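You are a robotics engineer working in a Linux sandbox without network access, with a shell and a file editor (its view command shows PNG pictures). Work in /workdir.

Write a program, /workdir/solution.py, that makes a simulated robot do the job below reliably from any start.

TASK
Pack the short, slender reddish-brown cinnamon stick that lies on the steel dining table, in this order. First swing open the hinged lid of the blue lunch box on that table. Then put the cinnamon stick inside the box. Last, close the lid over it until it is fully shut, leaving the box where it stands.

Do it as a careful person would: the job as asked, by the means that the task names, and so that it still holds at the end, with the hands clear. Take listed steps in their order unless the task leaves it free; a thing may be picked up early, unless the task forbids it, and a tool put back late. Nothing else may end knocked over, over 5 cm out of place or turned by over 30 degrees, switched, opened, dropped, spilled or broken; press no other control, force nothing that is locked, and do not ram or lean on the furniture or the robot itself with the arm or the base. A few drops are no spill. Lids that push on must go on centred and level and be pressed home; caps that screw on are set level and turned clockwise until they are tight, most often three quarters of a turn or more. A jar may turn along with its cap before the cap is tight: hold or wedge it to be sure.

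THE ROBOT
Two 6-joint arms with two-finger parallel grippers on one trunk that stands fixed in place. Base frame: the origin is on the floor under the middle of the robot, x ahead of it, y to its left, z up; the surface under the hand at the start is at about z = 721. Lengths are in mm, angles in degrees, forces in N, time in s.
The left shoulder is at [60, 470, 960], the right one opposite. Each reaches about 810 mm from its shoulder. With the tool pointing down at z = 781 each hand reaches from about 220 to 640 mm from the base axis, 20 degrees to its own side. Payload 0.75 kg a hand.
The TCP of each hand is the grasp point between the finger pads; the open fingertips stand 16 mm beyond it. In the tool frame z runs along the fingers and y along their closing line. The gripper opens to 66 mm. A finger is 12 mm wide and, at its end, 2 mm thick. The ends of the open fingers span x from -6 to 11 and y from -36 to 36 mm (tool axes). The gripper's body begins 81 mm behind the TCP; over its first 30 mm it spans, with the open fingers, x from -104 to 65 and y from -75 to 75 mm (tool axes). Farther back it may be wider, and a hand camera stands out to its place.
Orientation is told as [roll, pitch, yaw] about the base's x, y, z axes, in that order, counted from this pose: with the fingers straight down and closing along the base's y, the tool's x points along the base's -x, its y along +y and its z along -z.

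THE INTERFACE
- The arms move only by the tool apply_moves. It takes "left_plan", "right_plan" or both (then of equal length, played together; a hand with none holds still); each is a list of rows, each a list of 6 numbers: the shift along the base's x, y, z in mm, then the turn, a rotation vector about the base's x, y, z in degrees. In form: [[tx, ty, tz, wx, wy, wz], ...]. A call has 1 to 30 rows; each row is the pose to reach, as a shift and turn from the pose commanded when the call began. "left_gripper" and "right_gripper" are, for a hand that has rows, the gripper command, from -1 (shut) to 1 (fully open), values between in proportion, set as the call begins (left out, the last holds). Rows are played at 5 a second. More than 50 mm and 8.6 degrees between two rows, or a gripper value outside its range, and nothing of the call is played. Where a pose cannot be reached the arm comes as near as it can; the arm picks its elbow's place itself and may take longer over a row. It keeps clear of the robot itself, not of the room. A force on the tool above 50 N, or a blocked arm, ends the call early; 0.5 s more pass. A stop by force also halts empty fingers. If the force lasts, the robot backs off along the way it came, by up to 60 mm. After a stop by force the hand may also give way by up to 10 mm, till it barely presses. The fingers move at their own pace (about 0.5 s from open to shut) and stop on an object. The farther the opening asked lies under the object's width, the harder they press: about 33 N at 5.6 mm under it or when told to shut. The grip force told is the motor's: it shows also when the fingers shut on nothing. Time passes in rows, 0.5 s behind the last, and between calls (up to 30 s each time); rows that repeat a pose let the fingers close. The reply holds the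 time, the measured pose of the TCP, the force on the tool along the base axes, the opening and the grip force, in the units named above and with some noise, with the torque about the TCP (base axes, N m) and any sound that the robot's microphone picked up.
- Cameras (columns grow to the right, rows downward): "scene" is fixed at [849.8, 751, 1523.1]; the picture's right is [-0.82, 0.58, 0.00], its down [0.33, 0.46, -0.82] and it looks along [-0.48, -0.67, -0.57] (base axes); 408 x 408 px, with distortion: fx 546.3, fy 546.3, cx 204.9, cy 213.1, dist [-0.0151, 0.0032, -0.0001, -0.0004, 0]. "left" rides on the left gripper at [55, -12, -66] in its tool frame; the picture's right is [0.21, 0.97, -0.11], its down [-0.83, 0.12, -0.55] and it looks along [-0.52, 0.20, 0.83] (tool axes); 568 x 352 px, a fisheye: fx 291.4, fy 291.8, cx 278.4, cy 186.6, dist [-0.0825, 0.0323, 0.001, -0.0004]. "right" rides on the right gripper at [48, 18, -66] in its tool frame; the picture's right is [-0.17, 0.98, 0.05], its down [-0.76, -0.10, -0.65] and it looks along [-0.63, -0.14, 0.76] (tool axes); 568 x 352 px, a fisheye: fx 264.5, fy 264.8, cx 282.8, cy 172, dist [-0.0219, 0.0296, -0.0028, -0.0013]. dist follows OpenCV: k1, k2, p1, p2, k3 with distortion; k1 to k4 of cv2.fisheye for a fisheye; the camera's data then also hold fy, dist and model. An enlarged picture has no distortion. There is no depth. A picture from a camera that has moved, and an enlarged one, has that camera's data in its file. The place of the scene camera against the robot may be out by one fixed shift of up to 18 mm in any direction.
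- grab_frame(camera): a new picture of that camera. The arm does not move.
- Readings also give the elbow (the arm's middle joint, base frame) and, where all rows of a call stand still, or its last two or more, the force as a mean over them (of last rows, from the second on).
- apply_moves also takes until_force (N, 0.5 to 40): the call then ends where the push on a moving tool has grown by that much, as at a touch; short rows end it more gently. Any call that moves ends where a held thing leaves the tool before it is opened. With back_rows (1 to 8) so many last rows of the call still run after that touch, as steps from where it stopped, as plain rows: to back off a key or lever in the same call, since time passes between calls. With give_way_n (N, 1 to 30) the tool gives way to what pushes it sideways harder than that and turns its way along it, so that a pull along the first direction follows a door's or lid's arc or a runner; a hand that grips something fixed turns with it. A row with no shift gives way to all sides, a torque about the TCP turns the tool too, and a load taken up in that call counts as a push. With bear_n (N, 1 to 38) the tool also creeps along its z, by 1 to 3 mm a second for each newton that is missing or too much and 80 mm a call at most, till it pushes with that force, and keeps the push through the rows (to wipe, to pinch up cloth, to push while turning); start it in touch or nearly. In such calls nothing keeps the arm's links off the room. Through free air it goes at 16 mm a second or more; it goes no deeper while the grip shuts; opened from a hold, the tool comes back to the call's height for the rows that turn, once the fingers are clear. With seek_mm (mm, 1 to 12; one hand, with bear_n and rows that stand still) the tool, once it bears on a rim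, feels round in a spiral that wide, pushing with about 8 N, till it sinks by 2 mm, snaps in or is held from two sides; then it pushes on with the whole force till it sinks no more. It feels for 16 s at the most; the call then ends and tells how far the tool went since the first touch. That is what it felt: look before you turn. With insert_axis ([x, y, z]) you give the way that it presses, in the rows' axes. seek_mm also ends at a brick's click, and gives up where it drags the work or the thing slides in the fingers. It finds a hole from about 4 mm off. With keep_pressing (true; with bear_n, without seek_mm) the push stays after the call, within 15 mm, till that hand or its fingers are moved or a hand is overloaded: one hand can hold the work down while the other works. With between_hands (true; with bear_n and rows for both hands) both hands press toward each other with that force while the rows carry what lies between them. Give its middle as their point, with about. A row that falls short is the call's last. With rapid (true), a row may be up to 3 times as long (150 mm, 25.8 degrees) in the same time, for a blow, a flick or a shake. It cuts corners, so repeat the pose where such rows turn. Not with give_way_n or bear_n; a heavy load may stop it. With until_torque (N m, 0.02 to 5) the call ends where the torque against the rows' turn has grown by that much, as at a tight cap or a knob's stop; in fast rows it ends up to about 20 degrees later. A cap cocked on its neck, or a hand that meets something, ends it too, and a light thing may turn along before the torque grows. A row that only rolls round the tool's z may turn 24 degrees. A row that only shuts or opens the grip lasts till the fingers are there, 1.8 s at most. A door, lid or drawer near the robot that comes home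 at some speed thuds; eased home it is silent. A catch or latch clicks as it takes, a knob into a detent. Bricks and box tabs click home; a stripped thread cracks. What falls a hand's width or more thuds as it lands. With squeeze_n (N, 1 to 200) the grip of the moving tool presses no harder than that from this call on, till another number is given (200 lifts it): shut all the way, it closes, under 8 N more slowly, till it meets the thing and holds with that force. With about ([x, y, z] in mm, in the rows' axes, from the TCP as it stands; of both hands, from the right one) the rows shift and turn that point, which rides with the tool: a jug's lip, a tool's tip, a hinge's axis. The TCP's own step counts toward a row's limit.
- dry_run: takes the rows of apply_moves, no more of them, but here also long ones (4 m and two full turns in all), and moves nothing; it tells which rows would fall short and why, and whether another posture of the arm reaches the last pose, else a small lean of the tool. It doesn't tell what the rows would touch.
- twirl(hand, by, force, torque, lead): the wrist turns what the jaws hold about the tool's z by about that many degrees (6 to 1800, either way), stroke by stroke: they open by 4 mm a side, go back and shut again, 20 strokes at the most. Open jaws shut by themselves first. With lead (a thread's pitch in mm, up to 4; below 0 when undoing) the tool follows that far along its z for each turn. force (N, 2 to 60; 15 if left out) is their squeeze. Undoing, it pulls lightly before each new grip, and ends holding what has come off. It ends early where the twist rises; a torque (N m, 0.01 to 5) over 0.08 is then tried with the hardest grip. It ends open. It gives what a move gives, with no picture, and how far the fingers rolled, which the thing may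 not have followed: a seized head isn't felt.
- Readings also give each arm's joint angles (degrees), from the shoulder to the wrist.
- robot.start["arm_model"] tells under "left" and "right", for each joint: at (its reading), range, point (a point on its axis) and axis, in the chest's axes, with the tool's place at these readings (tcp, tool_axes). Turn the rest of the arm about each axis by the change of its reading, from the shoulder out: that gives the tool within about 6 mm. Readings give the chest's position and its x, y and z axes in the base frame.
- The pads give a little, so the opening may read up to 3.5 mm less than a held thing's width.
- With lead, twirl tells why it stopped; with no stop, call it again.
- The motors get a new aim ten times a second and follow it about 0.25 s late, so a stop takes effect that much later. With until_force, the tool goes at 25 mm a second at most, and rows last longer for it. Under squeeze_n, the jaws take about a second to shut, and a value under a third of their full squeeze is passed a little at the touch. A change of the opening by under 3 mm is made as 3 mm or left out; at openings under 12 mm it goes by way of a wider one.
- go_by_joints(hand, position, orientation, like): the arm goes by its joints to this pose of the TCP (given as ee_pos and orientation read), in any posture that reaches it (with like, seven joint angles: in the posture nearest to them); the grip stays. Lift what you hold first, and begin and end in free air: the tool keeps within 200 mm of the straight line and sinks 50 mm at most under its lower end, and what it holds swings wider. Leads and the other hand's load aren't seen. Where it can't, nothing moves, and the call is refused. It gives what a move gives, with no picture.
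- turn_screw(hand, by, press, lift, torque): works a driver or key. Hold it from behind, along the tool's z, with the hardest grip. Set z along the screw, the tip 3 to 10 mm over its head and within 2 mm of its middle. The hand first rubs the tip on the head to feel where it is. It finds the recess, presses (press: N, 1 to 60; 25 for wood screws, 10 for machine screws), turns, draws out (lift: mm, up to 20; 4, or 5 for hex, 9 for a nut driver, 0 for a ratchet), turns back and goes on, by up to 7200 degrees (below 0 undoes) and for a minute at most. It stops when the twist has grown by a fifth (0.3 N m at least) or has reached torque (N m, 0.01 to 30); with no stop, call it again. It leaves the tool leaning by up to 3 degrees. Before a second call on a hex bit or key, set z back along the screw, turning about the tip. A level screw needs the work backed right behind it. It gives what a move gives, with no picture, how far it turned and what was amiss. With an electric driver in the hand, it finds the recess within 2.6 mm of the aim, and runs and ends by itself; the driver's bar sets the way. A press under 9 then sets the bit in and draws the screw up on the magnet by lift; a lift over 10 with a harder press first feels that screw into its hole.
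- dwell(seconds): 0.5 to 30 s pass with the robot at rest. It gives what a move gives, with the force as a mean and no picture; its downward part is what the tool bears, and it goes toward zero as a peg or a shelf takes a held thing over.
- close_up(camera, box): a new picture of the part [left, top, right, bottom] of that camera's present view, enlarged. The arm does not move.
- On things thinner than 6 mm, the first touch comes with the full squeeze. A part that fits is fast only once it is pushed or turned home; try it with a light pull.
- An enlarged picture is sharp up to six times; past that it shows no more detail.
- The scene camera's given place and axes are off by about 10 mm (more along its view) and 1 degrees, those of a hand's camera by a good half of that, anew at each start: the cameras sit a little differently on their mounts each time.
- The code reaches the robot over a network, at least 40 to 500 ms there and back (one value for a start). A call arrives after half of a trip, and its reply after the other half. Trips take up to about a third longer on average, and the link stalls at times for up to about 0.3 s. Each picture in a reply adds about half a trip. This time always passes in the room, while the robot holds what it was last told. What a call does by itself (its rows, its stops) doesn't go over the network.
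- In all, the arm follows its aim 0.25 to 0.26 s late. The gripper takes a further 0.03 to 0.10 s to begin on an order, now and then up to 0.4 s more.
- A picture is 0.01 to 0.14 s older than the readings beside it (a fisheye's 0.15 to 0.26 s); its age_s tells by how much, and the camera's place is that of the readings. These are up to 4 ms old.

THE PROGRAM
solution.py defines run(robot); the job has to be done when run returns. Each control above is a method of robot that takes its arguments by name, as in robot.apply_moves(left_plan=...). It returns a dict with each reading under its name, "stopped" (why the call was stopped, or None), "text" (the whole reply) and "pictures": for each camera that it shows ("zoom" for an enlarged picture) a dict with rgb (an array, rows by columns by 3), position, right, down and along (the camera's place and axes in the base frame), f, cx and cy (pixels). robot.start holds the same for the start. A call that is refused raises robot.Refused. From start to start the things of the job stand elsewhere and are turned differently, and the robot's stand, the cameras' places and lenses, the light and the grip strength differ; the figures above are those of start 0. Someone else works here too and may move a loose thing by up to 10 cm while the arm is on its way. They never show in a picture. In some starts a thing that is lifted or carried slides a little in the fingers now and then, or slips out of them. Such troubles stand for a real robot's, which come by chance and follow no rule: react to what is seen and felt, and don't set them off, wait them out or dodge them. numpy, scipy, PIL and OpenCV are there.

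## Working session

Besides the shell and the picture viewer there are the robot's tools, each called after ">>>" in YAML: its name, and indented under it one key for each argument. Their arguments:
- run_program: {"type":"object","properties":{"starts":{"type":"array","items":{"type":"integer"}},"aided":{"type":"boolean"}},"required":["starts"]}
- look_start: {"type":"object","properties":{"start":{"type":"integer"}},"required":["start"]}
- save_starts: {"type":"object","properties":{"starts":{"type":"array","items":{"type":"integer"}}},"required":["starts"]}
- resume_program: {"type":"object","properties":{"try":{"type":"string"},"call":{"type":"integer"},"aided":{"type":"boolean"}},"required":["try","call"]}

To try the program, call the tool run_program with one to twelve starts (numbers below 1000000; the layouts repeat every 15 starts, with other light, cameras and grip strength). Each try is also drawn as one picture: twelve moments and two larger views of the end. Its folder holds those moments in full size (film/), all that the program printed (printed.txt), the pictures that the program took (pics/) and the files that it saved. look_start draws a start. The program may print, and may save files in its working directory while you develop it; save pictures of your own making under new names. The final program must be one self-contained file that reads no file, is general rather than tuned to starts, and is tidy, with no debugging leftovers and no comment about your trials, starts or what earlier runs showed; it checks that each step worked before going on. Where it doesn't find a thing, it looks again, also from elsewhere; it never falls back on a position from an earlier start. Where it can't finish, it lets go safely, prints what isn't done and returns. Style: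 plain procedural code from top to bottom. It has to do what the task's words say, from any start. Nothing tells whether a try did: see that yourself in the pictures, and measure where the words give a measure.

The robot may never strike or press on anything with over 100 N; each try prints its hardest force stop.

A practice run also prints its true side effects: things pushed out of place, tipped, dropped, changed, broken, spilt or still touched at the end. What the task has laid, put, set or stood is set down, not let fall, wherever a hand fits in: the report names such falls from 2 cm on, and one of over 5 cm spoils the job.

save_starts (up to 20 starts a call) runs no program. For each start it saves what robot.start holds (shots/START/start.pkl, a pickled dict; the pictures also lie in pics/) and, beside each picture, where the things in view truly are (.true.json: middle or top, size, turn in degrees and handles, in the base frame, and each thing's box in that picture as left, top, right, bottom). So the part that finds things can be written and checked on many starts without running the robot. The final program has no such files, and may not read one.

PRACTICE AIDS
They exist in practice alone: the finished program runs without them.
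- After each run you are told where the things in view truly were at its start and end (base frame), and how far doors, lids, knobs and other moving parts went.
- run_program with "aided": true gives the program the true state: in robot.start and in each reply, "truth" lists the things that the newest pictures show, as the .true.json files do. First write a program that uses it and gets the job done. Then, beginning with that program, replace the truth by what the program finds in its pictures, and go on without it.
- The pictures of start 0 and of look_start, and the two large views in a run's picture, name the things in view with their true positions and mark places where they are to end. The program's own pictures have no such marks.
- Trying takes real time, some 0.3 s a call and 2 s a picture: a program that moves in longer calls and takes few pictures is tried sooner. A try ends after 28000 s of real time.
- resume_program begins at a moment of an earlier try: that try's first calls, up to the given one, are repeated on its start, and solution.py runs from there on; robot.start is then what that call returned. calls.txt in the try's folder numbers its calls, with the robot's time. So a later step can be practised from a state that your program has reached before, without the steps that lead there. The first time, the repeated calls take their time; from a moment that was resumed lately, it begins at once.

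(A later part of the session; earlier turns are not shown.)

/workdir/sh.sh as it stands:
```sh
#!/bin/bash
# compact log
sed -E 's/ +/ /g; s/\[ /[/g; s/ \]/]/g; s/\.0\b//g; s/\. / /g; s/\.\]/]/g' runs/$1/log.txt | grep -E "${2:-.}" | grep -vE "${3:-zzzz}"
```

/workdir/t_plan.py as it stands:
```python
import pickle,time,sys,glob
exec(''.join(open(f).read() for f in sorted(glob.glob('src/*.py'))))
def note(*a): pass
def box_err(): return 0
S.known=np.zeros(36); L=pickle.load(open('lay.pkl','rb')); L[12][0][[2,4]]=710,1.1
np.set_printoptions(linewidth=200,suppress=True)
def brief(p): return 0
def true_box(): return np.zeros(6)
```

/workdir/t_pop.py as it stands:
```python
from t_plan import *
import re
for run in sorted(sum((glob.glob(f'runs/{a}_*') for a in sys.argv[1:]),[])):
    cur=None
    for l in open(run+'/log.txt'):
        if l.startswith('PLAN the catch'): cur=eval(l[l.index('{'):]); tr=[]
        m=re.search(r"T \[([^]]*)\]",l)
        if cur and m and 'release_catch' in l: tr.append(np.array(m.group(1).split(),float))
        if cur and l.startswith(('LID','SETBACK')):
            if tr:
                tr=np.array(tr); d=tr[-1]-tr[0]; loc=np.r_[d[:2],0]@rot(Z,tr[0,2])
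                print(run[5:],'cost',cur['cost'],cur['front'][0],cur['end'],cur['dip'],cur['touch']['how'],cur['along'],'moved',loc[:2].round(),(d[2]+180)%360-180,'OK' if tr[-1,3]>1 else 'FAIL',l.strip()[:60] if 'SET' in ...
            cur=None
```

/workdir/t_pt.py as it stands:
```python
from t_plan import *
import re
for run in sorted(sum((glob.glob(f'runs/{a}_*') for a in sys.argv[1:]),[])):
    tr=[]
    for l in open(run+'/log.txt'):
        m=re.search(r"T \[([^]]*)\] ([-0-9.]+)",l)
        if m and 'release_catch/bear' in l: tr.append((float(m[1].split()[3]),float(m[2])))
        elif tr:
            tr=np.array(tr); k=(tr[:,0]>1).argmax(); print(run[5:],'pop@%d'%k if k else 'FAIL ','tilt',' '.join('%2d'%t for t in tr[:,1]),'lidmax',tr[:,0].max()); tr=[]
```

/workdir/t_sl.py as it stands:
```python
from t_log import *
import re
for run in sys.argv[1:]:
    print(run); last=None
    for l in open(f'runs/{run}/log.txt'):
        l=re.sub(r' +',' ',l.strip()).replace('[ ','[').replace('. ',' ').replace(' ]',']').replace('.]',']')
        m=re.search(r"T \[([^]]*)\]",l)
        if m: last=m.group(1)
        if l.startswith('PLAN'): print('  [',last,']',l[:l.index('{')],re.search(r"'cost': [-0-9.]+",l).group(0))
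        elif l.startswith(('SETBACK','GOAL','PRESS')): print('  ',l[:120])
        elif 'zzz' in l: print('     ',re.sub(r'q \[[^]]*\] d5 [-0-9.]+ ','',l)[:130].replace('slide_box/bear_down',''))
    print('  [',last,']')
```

>>> run_program:
  starts: [109,169,174,178,179,171,172,173]
  aided: true

```text
start 109: the program ran to its end; ended at 743 s after 327 calls; force stops 0; side effects: none; picture: runs/052_start109/film.png
truly, at the start (base frame, mm): lunch box lid middle [552.0, -23.0, 784.0], turned to -0.0 degrees (shut 0.0, open 105.0); cinnamon quill middle [343.0, 143.0, 723.0], turned 128.0 degrees; chopstick middle [400.0, 277.0, 720.0], turned -4.0 degrees; chopstick middle [401.0, 291.0, 720.0], turned -4.0 degrees; used rice bowl middle [408.0, 376.0, 744.0], turned -94.0 degrees; lunch box middle [555.0, -23.0, 739.0], turned -93.0 degrees
truly, at the end (base frame, mm): lunch box lid middle [561.0, -21.0, 784.0], turned to -0.0 degrees (shut 0.0, open 105.0); cinnamon quill middle [573.0, 21.0, 727.0], turned -133.0 degrees; used rice bowl middle [408.0, 376.0, 744.0], turned -94.0 degrees; chopstick middle [401.0, 291.0, 720.0], turned -4.0 degrees; chopstick middle [400.0, 277.0, 720.0], turned -4.0 degrees
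truly, parts that move: lunch box lid turns from 0 (shut) to 105 (open) degrees: -0 at the start, -0 to 105 on the way, -0 at the end; table drawer slides from 0 (shut) to 255 (open) mm: 0 at the start, 0 to 0 on the way, 0 at the end
Done: find the box and the stick
Done: open the lid
Done: lay the stick in the box
Done: shut the lid
Done: leave the box in its place

start 169: the program ran to its end; ended at 630 s after 283 calls; force stops 0; side effects: none; picture: runs/052_start169/film.png
truly, at the start (base frame, mm): lunch box lid middle [552.0, -23.0, 784.0], turned to -0.0 degrees (shut 0.0, open 105.0); cinnamon quill middle [343.0, 143.0, 723.0], turned 128.0 degrees; chopstick middle [400.0, 277.0, 720.0], turned -4.0 degrees; chopstick middle [401.0, 291.0, 720.0], turned -4.0 degrees
truly, at the end (base frame, mm): lunch box lid middle [563.0, -25.0, 784.0], turned to -0.0 degrees (shut 0.0, open 105.0); cinnamon quill middle [575.0, 25.0, 726.0], turned -43.0 degrees; used rice bowl middle [408.0, 376.0, 744.0], turned -94.0 degrees; chopstick middle [401.0, 291.0, 720.0], turned -4.0 degrees; chopstick middle [400.0, 277.0, 720.0], turned -4.0 degrees
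truly, parts that move: lunch box lid turns from 0 (shut) to 105 (open) degrees: -0 at the start, -0 to 105 on the way, -0 at the end; table drawer slides from 0 (shut) to 255 (open) mm: 0 at the start, 0 to 0 on the way, 0 at the end
Done: find the box and the stick
Setback: row 1 steps farther than a row can; nothing moved
Done: open the lid
Done: lay the stick in the box
Done: shut the lid
Done: leave the box in its place

start 174: the program ran to its end; ended at 719 s after 297 calls; force stops 0; side effects: none; picture: runs/052_start174/film.png
truly, at the start (base frame, mm): lunch box lid middle [484.0, -107.0, 781.0], turned to -0.0 degrees (shut 0.0, open 105.0); cinnamon quill middle [312.0, 36.0, 723.0], turned -109.0 degrees; chopstick middle [494.0, 153.0, 720.0], turned 22.0 degrees; chopstick middle [520.0, 218.0, 720.0], turned 3.0 degrees; lunch box middle [484.0, -109.0, 738.0], turned 167.0 degrees; used rice bowl middle [529.0, 317.0, 744.0], turned -55.0 degrees; table drawer middle [393.0, 78.0, 620.0], slid to 0.0 (shut 0.0, open 255.0)
truly, at the end (base frame, mm): lunch box lid middle [489.0, -101.0, 781.0], turned to -0.0 degrees (shut 0.0, open 105.0); cinnamon quill middle [494.0, -90.0, 727.0], turned -105.0 degrees; used rice bowl middle [529.0, 317.0, 744.0], turned -55.0 degrees; chopstick middle [520.0, 218.0, 720.0], turned 3.0 degrees; chopstick middle [494.0, 153.0, 720.0], turned 22.0 degrees; lunch box middle [488.0, -103.0, 738.0], turned 166.0 degrees
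truly, parts that move: lunch box lid turns from 0 (shut) to 105 (open) degrees: -0 at the start, -0 to 105 on the way, -0 at the end; table drawer slides from 0 (shut) to 255 (open) mm: 0 at the start, 0 to 0 on the way, 0 at the end
Done: find the box and the stick
Setback: row 1 steps farther than a row can; nothing moved
Done: open the lid
Done: lay the stick in the box
Done: shut the lid
Done: leave the box in its place

start 178: the program ran to its end; ended at 559 s after 246 calls; force stops 0; side effects: none; picture: runs/052_start178/film.png
truly, at the start (base frame, mm): lunch box lid middle [490.0, -139.0, 782.0], turned to -0.0 degrees (shut 0.0, open 105.0); cinnamon quill middle [294.0, -134.0, 726.0], turned -149.0 degrees; chopstick middle [433.0, 23.0, 723.0], turned -5.0 degrees; chopstick middle [432.0, 9.0, 723.0], turned -5.0 degrees; used rice bowl middle [489.0, 130.0, 747.0], turned -87.0 degrees; lunch box middle [493.0, -138.0, 740.0], turned -69.0 degrees; table drawer middle [417.0, 55.0, 623.0], slid to 0.0 (shut 0.0, open 255.0)
truly, at the end (base frame, mm): lunch box lid middle [491.0, -142.0, 782.0], turned to -0.0 degrees (shut 0.0, open 105.0); cinnamon quill middle [512.0, -135.0, 730.0], turned -163.0 degrees; used rice bowl middle [488.0, 137.0, 747.0], turned -87.0 degrees; lunch box middle [494.0, -141.0, 740.0], turned -72.0 degrees
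truly, parts that move: lunch box lid turns from 0 (shut) to 105 (open) degrees: -0 at the start, -0 to 105 on the way, -0 at the end; table drawer slides from 0 (shut) to 255 (open) mm: 0 at the start, 0 to 0 on the way, 0 at the end
Done: find the box and the stick
Done: open the lid
Done: lay the stick in the box
Done: shut the lid
Done: leave the box in its place

start 179: the program ran to its end; ended at 566 s after 244 calls; force stops 0; side effects: none; picture: runs/052_start179/film.png
truly, at the start (base frame, mm): lunch box lid middle [348.0, -170.0, 790.0], turned to -0.0 degrees (shut 0.0, open 105.0); cinnamon quill middle [294.0, -12.0, 730.0], turned -126.0 degrees; lunch box middle [347.0, -172.0, 745.0], turned 157.0 degrees; chopstick middle [371.0, 154.0, 727.0], turned -4.0 degrees; chopstick middle [372.0, 168.0, 727.0], turned -4.0 degrees; used rice bowl middle [379.0, 253.0, 751.0], turned -94.0 degrees; table drawer middle [396.0, 31.0, 627.0], slid to 0.0 (shut 0.0, open 255.0)
truly, at the end (base frame, mm): lunch box lid middle [315.0, -156.0, 790.0], turned to -0.0 degrees (shut 0.0, open 105.0); cinnamon quill middle [319.0, -143.0, 734.0], turned -136.0 degrees; used rice bowl middle [379.0, 253.0, 751.0], turned -94.0 degrees; lunch box middle [314.0, -158.0, 745.0], turned 165.0 degrees; chopstick middle [372.0, 168.0, 727.0], turned -4.0 degrees; chopstick middle [371.0, 154.0, 727.0], turned -4.0 degrees
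truly, parts that move: lunch box lid turns from 0 (shut) to 105 (open) degrees: -0 at the start, -0 to 105 on the way, -0 at the end; table drawer slides from 0 (shut) to 255 (open) mm: 0 at the start, 0 to 0 on the way, 0 at the end
Done: find the box and the stick
Done: open the lid
Done: lay the stick in the box
Done: shut the lid
Setback: no arm reaches the box's wall
Setback: no arm reaches the box's wall
Setback: no arm reaches the box's wall
Setback: no arm reaches the box's wall
Setback: no arm reaches the box's wall
Setback: no arm reaches the box's wall
Not done: leave the box in its place

start 171: the program ran to its end; ended at 878 s after 379 calls; force stops 2, the hardest at 50 N; side effects: none; picture: runs/052_start171/film.png
truly, at the start (base frame, mm): lunch box lid middle [347.0, 107.0, 785.0], turned to -0.0 degrees (shut 0.0, open 105.0); cinnamon quill middle [247.0, -63.0, 728.0], turned -45.0 degrees; lunch box top [349.0, 107.0, 726.0], turned -87.0 degrees; lunch box middle [349.0, 107.0, 743.0], turned -87.0 degrees; used rice bowl middle [291.0, 376.0, 749.0], turned -93.0 degrees; chopstick middle [308.0, 265.0, 726.0], turned 3.0 degrees; chopstick middle [309.0, 251.0, 726.0], turned 3.0 degrees
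truly, at the end (base frame, mm): lunch box lid middle [359.0, 105.0, 785.0], turned to -0.0 degrees (shut 0.0, open 105.0); cinnamon quill middle [372.0, 103.0, 732.0], turned 36.0 degrees; used rice bowl middle [291.0, 376.0, 749.0], turned -93.0 degrees; chopstick middle [308.0, 265.0, 726.0], turned 3.0 degrees; chopstick middle [309.0, 251.0, 726.0], turned 3.0 degrees; lunch box middle [361.0, 105.0, 743.0], turned -88.0 degrees
truly, parts that move: lunch box lid turns from 0 (shut) to 105 (open) degrees: -0 at the start, -0 to 105 on the way, -0 at the end; table drawer slides from 0 (shut) to 255 (open) mm: 0 at the start, 0 to 0 on the way, 0 at the end
Done: find the box and the stick
Setback: stopped in row 2 (right hand): the force on the tool passed its limit at 50 N (the readings are from after the stop); the commanded pose is now the measured one
Setback: stopped in row 3 (right hand): the force on the tool passed its limit at 50 N (the readings are from after the stop); the commanded pose is now the measured one
Done: open the lid
Setback: the stick is not where it was
Setback: the stick is not where it was
Setback: the stick is not where it was
Setback: the stick is not where it was
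Done: lay the stick in the box
Done: shut the lid
Done: leave the box in its place

start 172: the program ran to its end; ended at 666 s after 281 calls; force stops 0; side effects: none; picture: runs/052_start172/film.png
truly, at the start (base frame, mm): lunch box lid middle [511.0, 223.0, 790.0], turned to -0.0 degrees (shut 0.0, open 105.0); cinnamon quill middle [310.0, 202.0, 727.0], turned 111.0 degrees; used rice bowl middle [357.0, 471.0, 748.0], turned -104.0 degrees; chopstick middle [420.0, 371.0, 724.0], turned 4.0 degrees; chopstick middle [419.0, 385.0, 724.0], turned 4.0 degrees; lunch box middle [513.0, 224.0, 743.0], turned -66.0 degrees; table drawer middle [416.0, 173.0, 624.0], slid to 0.0 (shut 0.0, open 255.0)
truly, at the end (base frame, mm): lunch box lid middle [510.0, 230.0, 790.0], turned to -0.0 degrees (shut 0.0, open 105.0); cinnamon quill middle [503.0, 248.0, 731.0], turned 75.0 degrees; used rice bowl middle [357.0, 471.0, 748.0], turned -104.0 degrees; chopstick middle [420.0, 371.0, 724.0], turned 4.0 degrees; chopstick middle [419.0, 385.0, 724.0], turned 4.0 degrees; lunch box middle [513.0, 231.0, 743.0], turned -75.0 degrees
truly, parts that move: lunch box lid turns from 0 (shut) to 105 (open) degrees: -0 at the start, -0 to 105 on the way, -0 at the end; table drawer slides from 0 (shut) to 255 (open) mm: 0 at the start, 0 to 0 on the way, 0 at the end
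Done: find the box and the stick
Done: open the lid
Done: lay the stick in the box
Done: shut the lid
Done: leave the box in its place

start 173: the program ran to its end; ended at 530 s after 240 calls; force stops 0; side effects: none; picture: runs/052_start173/film.png
truly, at the start (base frame, mm): lunch box lid middle [457.0, -77.0, 793.0], turned to -0.0 degrees (shut 0.0, open 105.0); cinnamon quill middle [268.0, -7.0, 730.0], turned 45.0 degrees; lunch box middle [459.0, -79.0, 746.0], turned -126.0 degrees; chopstick middle [421.0, 252.0, 726.0], turned -6.0 degrees; chopstick middle [410.0, 285.0, 726.0], turned 4.0 degrees; used rice bowl middle [378.0, 367.0, 750.0], turned -113.0 degrees
truly, at the end (base frame, mm): lunch box lid middle [451.0, -88.0, 793.0], turned to -0.0 degrees (shut 0.0, open 105.0); cinnamon quill middle [436.0, -106.0, 734.0], turned -5.0 degrees; used rice bowl middle [378.0, 367.0, 750.0], turned -113.0 degrees; chopstick middle [410.0, 285.0, 726.0], turned 4.0 degrees; chopstick middle [421.0, 252.0, 726.0], turned -6.0 degrees; lunch box middle [454.0, -90.0, 746.0], turned -125.0 degrees
truly, parts that move: lunch box lid turns from 0 (shut) to 105 (open) degrees: -0 at the start, -0 to 105 on the way, -0 at the end; table drawer slides from 0 (shut) to 255 (open) mm: 0 at the start, 0 to 0 on the way, 0 at the end
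Done: find the box and the stick
Done: open the lid
Done: lay the stick in the box
Done: shut the lid
Done: leave the box in its place
```

```bash
cd /workdir && python3 t_sl.py $(cd runs; ls -d 052*) | grep -v PRESS | sed "s/PLAN the //; s/'cost': //"; python3 t_pop.py 052; python3 t_pt.py 052
```

```text
052_start109
  [ 555 -23 -93 -0 ] box's wall  173.0
   GOAL [-33.4 22.1 -11.5] 3 32 [2.6 25 -5.1] (0, 56, 0, 0, 8)
  [ 556 0 -98 -0 ] box's wall  161.0
   GOAL [-41.9 -21.5 -5.8] 1 32 [-5.9 -28.2 -5.8] (45, 42, 0, 1, 8)
  [ 550 -24 -103 -0 ] box's wall  184.0
   GOAL [-28.4 23.8 -1] 0 60 [-24.5 8.3 -9.8] (-135, 56, 0, 7, 49)
  [ 528 -12 -112 -0 ] box's wall  84.0
   GOAL [-6.7 13.8 8.5] 3 -32 [5.3 13.3 2.9] (0, 56, 0, 0, 8)
  [ 534 1 -109 -0 ] catch  39.0
  [ 539 -1 -115 2.6 ] lid's rim  9.0
  [ 552 -4 -115 105 ] stick  34.0
  [ 553 -5 -116 105 ] lid's rim  7.0
  [ 555 -4 -115 2.6 ] lid's top  -27.0
  [ 555 -4 -115 -0 ] box's wall  158.0
   GOAL [-2 -17.5 22] 1 -32 [-11 -26.6 5.8] (45, 56, 180, 1, 8)
  [ 547 -29 -111 -0 ] box's wall  133.0
   GOAL [6.1 7.5 18.5] 2 -60 [16.3 -5.5 6.5] (25, 42, 0, 0, 8)
  [ 562 -34 -105 -0 ] box's wall  107.0
   GOAL [-9.1 12.2 12.2] 3 -32 [3.5 13.9 2.9] (0, 56, 90, -5, 8)
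  [ 564 -21 -102 -0 ]
052_start169
  [ 555 -23 -93 -0 ] box's wall  177.0
   GOAL [-39.9 2.4 -11.5] 0 60 [-25.6 3.6 -9.8] (-135, 42, 180, 15, 67)
  [ 534 -9 -101 -0 ] box's wall  74.0
   GOAL [-16.9 -8.9 -2.7] 1 32 [-3.4 -14 -2.9] (45, 42, 0, 1, 8)
   SETBACK open_lid row 1 steps farther than a row can; nothing moved
  [ 534 -9 -101 -0 ] box's wall  70.0
   GOAL [-16.2 -8.7 -2.5] 1 32 [-2.5 -10.5 -2.2] (45, 42, 0, 1, 8)
  [ 532 -16 -103 -0 ] catch  57.0
  [ 535 -16 -109 2.5 ] lid's rim  16.0
  [ 538 -17 -110 105 ] stick  32.0
  [ 538 -17 -110 105 ] lid's rim  8.0
  [ 538 -17 -109 2.6 ] lid's top  -30.0
  [ 539 -17 -109 -0 ] box's wall  72.0
   GOAL [19.8 -4.5 17] 2 -60 [27.8 -7.4 10.9] (0, 42, 0, 0, 8)
  [ 566 -25 -98 -0 ]
052_start171
  [ 349 107 -87 -0 ] box's wall  56.0
   GOAL [36 -18.8 -0.1] 1 0 [0.9 -20 0] (0, 42, 0, 0, 8)
  [ 350 86 -88 -0 ] box's wall  24.0
   GOAL [35.7 1.9 0.6] 2 0 [36 1.2 0] (0, 80, 0, 1, 9)
  [ 393 88 -88 -0 ] catch  50.0
   SETBACK open_lid stopped in row 2 (right hand): the force on the tool passed its limit at 50 N (the readings are from af
  [ 398 81 -92 -0 ] catch  26.0
   SETBACK open_lid stopped in row 3 (right hand): the force on the tool passed its limit at 50 N (the readings are from af
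  [ 416 78 -100 2.6 ] lid's rim  23.0
  [ 423 75 -100 105 ] stick  14.0
   SETBACK pack_stick the stick is not where it was
  [ 423 75 -100 105 ] stick  17.0
   SETBACK pack_stick the stick is not where it was
  [ 423 75 -100 105 ] stick  17.0
   SETBACK pack_stick the stick is not where it was
  [ 423 75 -100 105 ] stick  16.0
   SETBACK pack_stick the stick is not where it was
  [ 423 75 -100 105 ] stick  17.0
  [ 423 75 -100 105 ] lid's rim  5.0
  [ 425 77 -99 2.6 ] lid's top  -42.0
  [ 425 77 -99 -0 ] box's wall  94.0
   GOAL [-71.3 28.3 11.7] 0 -30.0 [-65.8 3.4 12.5] (70, 56, 270, 0, 8)
  [ 363 82 -85 -0 ] box's wall  41.0
   GOAL [-8.5 22.2 -2.1] 3 16.0 [-1.4 23.3 -2.4] (0, 56, 0, 0, 8)
  [ 361 105 -88 -0 ]
052_start172
  [ 513 224 -66 -0 ] box's wall  64.0
   GOAL [-10.1 -89.4 12] 0 -30.0 [-54.1 -30.6 11.8] (70, 42, 270, 0, 8)
  [ 461 196 -51 -0 ] box's wall  38.0
   GOAL [42.9 -61.4 -2.4] 1 0 [46.9 -59.8 0] (0, 42, 90, -5, 8)
  [ 508 138 -52 -0 ] catch  25.0
  [ 513 128 -53 2.5 ] lid's rim  19.0
  [ 519 132 -53 105 ] stick  5.0
  [ 519 132 -53 105 ] lid's rim  6.0
  [ 520 133 -54 2.6 ] lid's top  -42.0
  [ 519 133 -54 -0 ] box's wall  101.0
   GOAL [-4.5 92.5 -12.8] 3 16.0 [-45.6 72.7 -8.7] (-70, 42, 90, 0, 8)
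  [ 473 201 -60 -0 ] box's wall  36.0
   GOAL [43.9 22.2 -6.1] 2 30.0 [42.9 20.2 -9] (0, 42, 0, 0, 8)
  [ 521 206 -75 -0 ] box's wall  102.0
   GOAL [-3.5 16 8.2] 3 -32 [-5.3 17.2 3.6] (-90, 56, 270, 10, 23)
  [ 513 231 -75 -0 ]
052_start173
  [ 459 -79 -126 -0 ] box's wall  19.0
   GOAL [-11.6 -16.1 0.1] 1 0 [-11.8 -16.2 0] (60, 42, 0, 2, 8)
  [ 448 -94 -126 -0 ] catch  30.0
  [ 453 -94 -125 2.4 ] lid's rim  6.0
  [ 464 -100 -126 105 ] stick  6.0
  [ 466 -98 -126 105 ] lid's rim  5.0
  [ 467 -99 -125 2.4 ] lid's top  -42.0
  [ 467 -99 -125 -0 ] box's wall  63.0
   GOAL [-6.7 21.6 -0.4] 0 0 [-13 9.3 0] (-60, 42, 90, 1, 8)
  [ 454 -90 -125 -0 ]
052_start174
  [ 484 -109 167 -0 ] box's wall  93.0
   GOAL [-38.7 8.5 11.3] 1 -32 [-39.2 5.9 8] (-90, 56, 270, 10, 23)
  [ 434 -98 166 -0 ] box's wall  86.0
   GOAL [9.3 -1.4 11.7] 3 -32 [14.1 -2.9 2.9] (0, 56, 0, 0, 8)
  [ 452 -101 170 -0 ] box's wall  20.0
   GOAL [-4.2 -19.7 7.8] 2 -60 [-1.8 -20 7.6] (0, 42, 0, 0, 8)
  [ 449 -122 180 -0 ] catch  16.0
   SETBACK open_lid row 1 steps farther than a row can; nothing moved
  [ 446 -117 -179 2.6 ] lid's rim  21.0
  [ 450 -132 -179 105 ] stick  10.0
  [ 450 -132 -179 105 ] lid's rim  1.0
  [ 450 -132 -179 2.6 ] lid's top  -42.0
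  [ 450 -132 -179 -0 ] box's wall  67.0
   GOAL [36.1 23 -14.2] 0 30.0 [0.9 32.8 -6.2] (0, 42, 0, 0, 8)
  [ 450 -97 174 -0 ] box's wall  35.0
   GOAL [35.4 -11.6 -6.7] 3 32 [35.5 -6 -7.3] (0, 56, 0, 0, 8)
  [ 488 -103 166 -0 ]
052_start178
  [ 493 -138 -69 -0 ] box's wall  28.0
   GOAL [-7.4 18.6 5.7] 3 -32 [-8.4 19.9 4.4] (-45, 42, 0, -1, 8)
  [ 483 -120 -65 -0 ] catch  33.0
  [ 484 -114 -57 2.6 ] lid's rim  31.0
  [ 501 -114 -56 105 ] stick  6.0
  [ 504 -111 -56 105 ] lid's rim  6.0
  [ 507 -112 -57 2.6 ] lid's top  -42.0
  [ 505 -113 -57 -0 ] box's wall  126.0
   GOAL [-7 -25.5 -13.2] 1 32 [13.1 -21.5 -5.1] (25, 56, 0, 0, 8)
  [ 519 -136 -64 -0 ] box's wall  111.0
   GOAL [-21.7 -2.8 -6.2] 0 60 [-18.5 -7.8 -7.6] (-165, 56, 0, 5, 52)
  [ 494 -141 -72 -0 ]
052_start179
  [ 347 -172 157 -0 ] box's wall  35.0
   GOAL [-27.4 11.4 8.6] 1 -32 [-30.4 11.3 6.6] (-25, 56, 0, 0, 8)
  [ 314 -159 165 -0 ] catch  17.0
  [ 316 -157 165 2.6 ] lid's rim  38.0
  [ 314 -158 165 105 ] stick  5.0
  [ 314 -158 165 105 ] lid's rim  4.0
  [ 314 -158 165 2.6 ] lid's top  -42.0
   SETBACK return_box no arm reaches the box's wall
   SETBACK return_box no arm reaches the box's wall
   SETBACK return_box no arm reaches the box's wall
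   SETBACK return_box no arm reaches the box's wall
   SETBACK return_box no arm reaches the box's wall
   SETBACK return_box no arm reaches the box's wall
  [ 314 -158 165 -0 ]
052_start109 cost 39.0 l 1 40 (-70, 42, 270, 0, 8) 45 moved [0. 5.] -6.0 OK 
052_start169 cost 57.0 l 1 45 (-80, 42, 270, 19, 19) 45 moved [-1.  3.] -6.0 OK 
052_start171 cost 50.0 l 1 55 (-80, 56, 270, 12, 17) 33 moved [6. 7.] -4.0 FAIL SETBACK open_lid stopped in row 2 (right hand): the force on
052_start171 cost 26.0 l 1 50 (-70, 42, 270, 0, 8) 33 moved [ 2. 18.] -7.0 OK SETBACK open_lid stopped in row 3 (right hand): the force on
052_start172 cost 25.0 r 1 50 (70, 42, 90, 0, 8) 33 moved [11. -2.] -1.0 OK 
052_start173 cost 30.0 l -1 55 (-45, 42, 0, -1, 8) -33 moved [-3.  4.] 1.0 OK 
052_start174 cost 16.0 l 1 45 (0, 42, 0, 0, 8) 33 moved [ 3. -5.] 1.0 OK SETBACK open_lid row 1 steps farther than a row can; nothing
052_start178 cost 33.0 r -1 45 (70, 42, 90, 0, 8) -45 moved [-5.  3.] 8.0 OK 
052_start179 cost 17.0 l 1 45 (25, 42, 0, 0, 8) 33 moved [-1. -2.] 0.0 OK 
052_start109 pop@11 tilt  0  0  1  0  0  0  0  0  0  1  0  0  0  0  0  0 lidmax 3.8
052_start169 pop@9 tilt  1  1  1  1  1  1  1  1  1  1  1  1  1  1  1  2 lidmax 4.3
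052_start171 FAIL  tilt  4  4  4  4  3  4  0 lidmax 0.1
052_start171 pop@12 tilt  2  3  3  2  1  1  1  1  2  3  4  5  1  1  1  0 lidmax 4.8
052_start172 pop@9 tilt  1  1  1  1  1  1  0  0  0  0  0  0  0  0  0  1 lidmax 4.4
052_start173 pop@5 tilt  1  0  0  0  0  0  0  0  0  0  0  0  0  0  0  0 lidmax 8.4
052_start174 pop@8 tilt  0  0  0  0  0  0  0  0  0  0  0  0  0  0  0  0 lidmax 7.2
052_start178 pop@10 tilt  0  0  0  0  0  0  0  0  0  1  0  0  0  0  0  4 lidmax 4.5
052_start179 pop@7 tilt  0  0  0  0  0  0  0  0  0  0  0  0  0  0  0  0 lidmax 7.3
```

```bash
cd /workdir && ./sh.sh 052_start171 'take_stick|SETB|^stick' | sed -E 's/ d5 [-0-9.]+//' | cut -c1-150 | head -30; ./sh.sh 052_start171 'release_catch' | sed -E 's/ d5 [-0-9.]+//g' | cut -c1-220 | sed -n '1,11p'; cat t_v2.py
```

```text
stick [1.7 -1.4 0.6]
SETBACK open_lid stopped in row 2 (right hand): the force on the tool passed its limit at 50 N (the readings are from after the stop); the commanded p
SETBACK open_lid stopped in row 3 (right hand): the force on the tool passed its limit at 50 N (the readings are from after the stop); the commanded p
#188 take_stick/travel l [282 42 932] e [-3.4 -2.4 -1.5] q [68 22 84 -15 68 -8] F [-7 15 0] 66 T [423 75 -100 105] 0 [247, -63, 728]
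#189 take_stick/travel l [329 -33 927] e [0.3 -1.1 -2.5] q [55 33 70 24 60 -90] F [-13 17 -2] 66 T [423 75 -100 105] 0 [247, -63, 728]
#190 take_stick/travel l [302 -7 807] e [-2 3.6 0.7] q [56 44 73 22 62 -90] F [0 0 3] 66 T [423 75 -100 105] 0 [247, -63, 728]
SETBACK pack_stick the stick is not where it was
stick [-0.5 -4.1 -2]
#208 take_stick/travel l [368 179 974] e [-0.7 1 -5.2] q [39 13 89 10 77 -23] F [-10 10 -2] 66 T [423 75 -100 105] 0 [247, -63, 728]
#209 take_stick/travel l [322 17 837] e [-0.5 2.2 -2.6] q [53 40 75 21 64 -79] F [-11 17 2] 66 T [423 75 -100 105] 0 [247, -63, 728]
#210 take_stick/travel l [300 -13 803] e [-2.5 -0.3 -1] q [57 45 72 22 61 -90] F [-10 16 3] 66 T [423 75 -100 105] 0 [247, -63, 728]
SETBACK pack_stick the stick is not where it was
stick [-1.1 -4.2 -1.8]
#224 take_stick/travel l [366 180 972] e [-1.7 1.9 -6.2] q [39 13 90 10 77 -24] F [-11 10 -2] 66 T [423 75 -100 105] 0 [247, -63, 728]
#225 take_stick/travel l [321 17 836] e [-1.2 2.2 -3.3] q [53 40 75 21 64 -79] F [-11 17 3] 66 T [423 75 -100 105] 0 [247, -63, 728]
#226 take_stick/travel l [302 -11 805] e [0.3 1.9 0.3] q [56 45 72 22 61 -90] F [-11 18 3] 66 T [423 75 -100 105] 0 [247, -63, 728]
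SETBACK pack_stick the stick is not where it was
stick [-0.2 -4.2 -1.5]
#242 take_stick/travel l [369 179 973] e [0.9 1.3 -6.3] q [39 13 90 10 76 -24] F [-13 12 -3] 66 T [423 75 -100 105] 0 [247, -63, 728]
#243 take_stick/travel l [321 18 837] e [-2.6 3.9 -3.4] q [53 40 75 21 64 -79] F [-10 16 2] 66 T [423 75 -100 105] 0 [247, -63, 728]
#244 take_stick/travel l [301 -15 805] e [-1.1 -1.3 -0] q [57 46 71 22 62 -89] F [-10 17 3] 66 T [423 75 -100 105] 0 [247, -63, 728]
SETBACK pack_stick the stick is not where it was
stick [-0.5 -4 -1.3]
#260 take_stick/travel l [337 70 942] e [-2.9 1.6 -8.7] q [51 25 78 11 74 75] F [-11 16 -2] 66 T [423 75 -100 105] 0 [247, -63, 728]
#261 take_stick/travel l [240 -69 835] e [0.6 3.9 -1.9] q [65 47 62 19 66 103] F [-10 24 1] 66 T [423 75 -100 105] 0 [247, -63, 728]
stick [-2 -2.6 -1.3]
#263 take_stick/glide l [244 -68 786] e [-0.5 -1.4 0.7] q [65 51 64 21 60 99] F [2 -7 5] 66 T [423 75 -100 105] 0 [247, -63, 728]
stick [-1.6 -1.7 -1.3]
#265 take_stick/glide l [247 -63 768] e [0.3 1 1.1] q [64 52 66 22 57 97] F [2 -6 5] 66 T [423 75 -100 105] 0 [247, -63, 728]
#266 take_stick/grip l [246 -61 764] e [-0.8 1.5 -3.3] q [64 52 66 23 57 97] F [-4 7 4] 35.9 T [423 75 -100 105] 0 [247, -63, 728]
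#68 release_catch/glide r [476 48 814] e [1 -1.6 1.9] q [43 69 26 32 67 -159] F [-26 -25 3] 0 26.3 T [393 88 -88 -0] 0 
#72 release_catch/glide r [463 49 776] e [-0.1 -0.2 -6.9] q [44 69 35 34 60 -162] F [29 28 -9] 0 25.5 T [389 88 -89 -0] 0 
#73 release_catch/glide l [298 54 770] e [-0.9 0.1 -0.8] q [71 33 117 74 -26 0] F [-5 11 8] 32 T [389 88 -89 -0] 0 
#75 release_catch/glide l [318 55 768] e [-4.4 -0.2 -2.5] q [68 34 116 72 -25 0] F [-10 11 8] 32 T [395 87 -90 -0] 0 
#76 release_catch/bear l [321 54 770] e [-1.7 -1.3 -1.3] q [67 34 115 74 -24 -3] F [-20 6 0] 32.1 r [467 45 786] e [3.7 -4.8 3.4] q [44 66 38 34 59 -163] F [40 23 -6] 0 25.9 T [399 85 -91 0] 4 
#77 release_catch/bear l [320 54 769] e [-1.9 -0.6 -1.7] q [68 34 113 84 -25 -14] F [-20 12 5] 32 r [467 43 785] e [3.8 -6.1 2.8] q [44 66 38 34 59 -163] F [25 10 -4] 0 25.6 T [399 84 -92 0] 4 
#78 release_catch/bear l [320 53 768] e [-2.6 -0.3 -3.2] q [68 35 112 92 -26 -24] F [-24 12 5] 31.8 r [467 43 784] e [3.6 -7 1.9] q [44 66 38 33 59 -163] F [24 6 -2] 0 26.1 T [399 84 -92 -0] 4 
#79 release_catch/bear l [320 52 768] e [-2.7 -0.6 -3.3] q [69 35 109 103 -28 -36] F [-27 14 4] 31.6 r [466 42 786] e [3.1 -7.6 3.2] q [44 66 38 33 60 -163] F [6 -13 1] 0 25.7 T [399 83 -92 0] 4 
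#80 release_catch/bear l [320 53 768] e [-2.9 0.6 -4.3] q [69 36 107 110 -30 -45] F [-27 15 2] 31.6 r [466 41 784] e [3.3 -8.5 1.7] q [44 66 38 33 59 -163] F [41 20 1] 0 25.6 T [399 83 -92 0.1] 3 
#81 release_catch/bear l [320 52 769] e [-2.5 0.7 -3.2] q [70 36 105 116 -33 -51] F [-27 15 3] 32 r [467 40 784] e [3.8 -9.4 1.8] q [44 66 38 33 60 -162] F [18 -2 3] 0 25.6 T [399 83 -92 0.1] 4 
#82 release_catch/bear l [321 50 771] e [-1.7 -1.4 -1.3] q [70 37 103 119 -35 -55] F [2 -9 0] 32 r [469 39 787] e [5.9 -10.8 4.4] q [43 66 38 33 60 -162] F [-21 -20 2] 0 stopped in row 2 (right hand): the force on the to
from t_log import *
ims=[]
for a in sys.argv[1:]:
    run,ks=a.split(':'); ks=list(map(int,ks.split(',')))
    for k,v,T in views(run):
        if k in ks:
            before=S.known.copy(); P=S.spread; b=T['lunch box']; lids={before[5]:.3+before[5]/60}
            for n in (1,99):
                S.known,S.spread=before.copy(),P
                m=adopt(f for _,f in zip(range(n),box_fits(v,lids,1)))
                print(run,k,v['camera'],'match %.2f'%m,'like %.2f'%likeness(v,blue_mask(v))(S.known),before[:6].round(1),S.known[:6].round(1),'true',b['centre'][:2],b['yaw'],T['lunch box lid']['now'])
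                ims.append(overlay(v))
sheet(ims,'a.png',3 if len(ims)>4 else 2)
```

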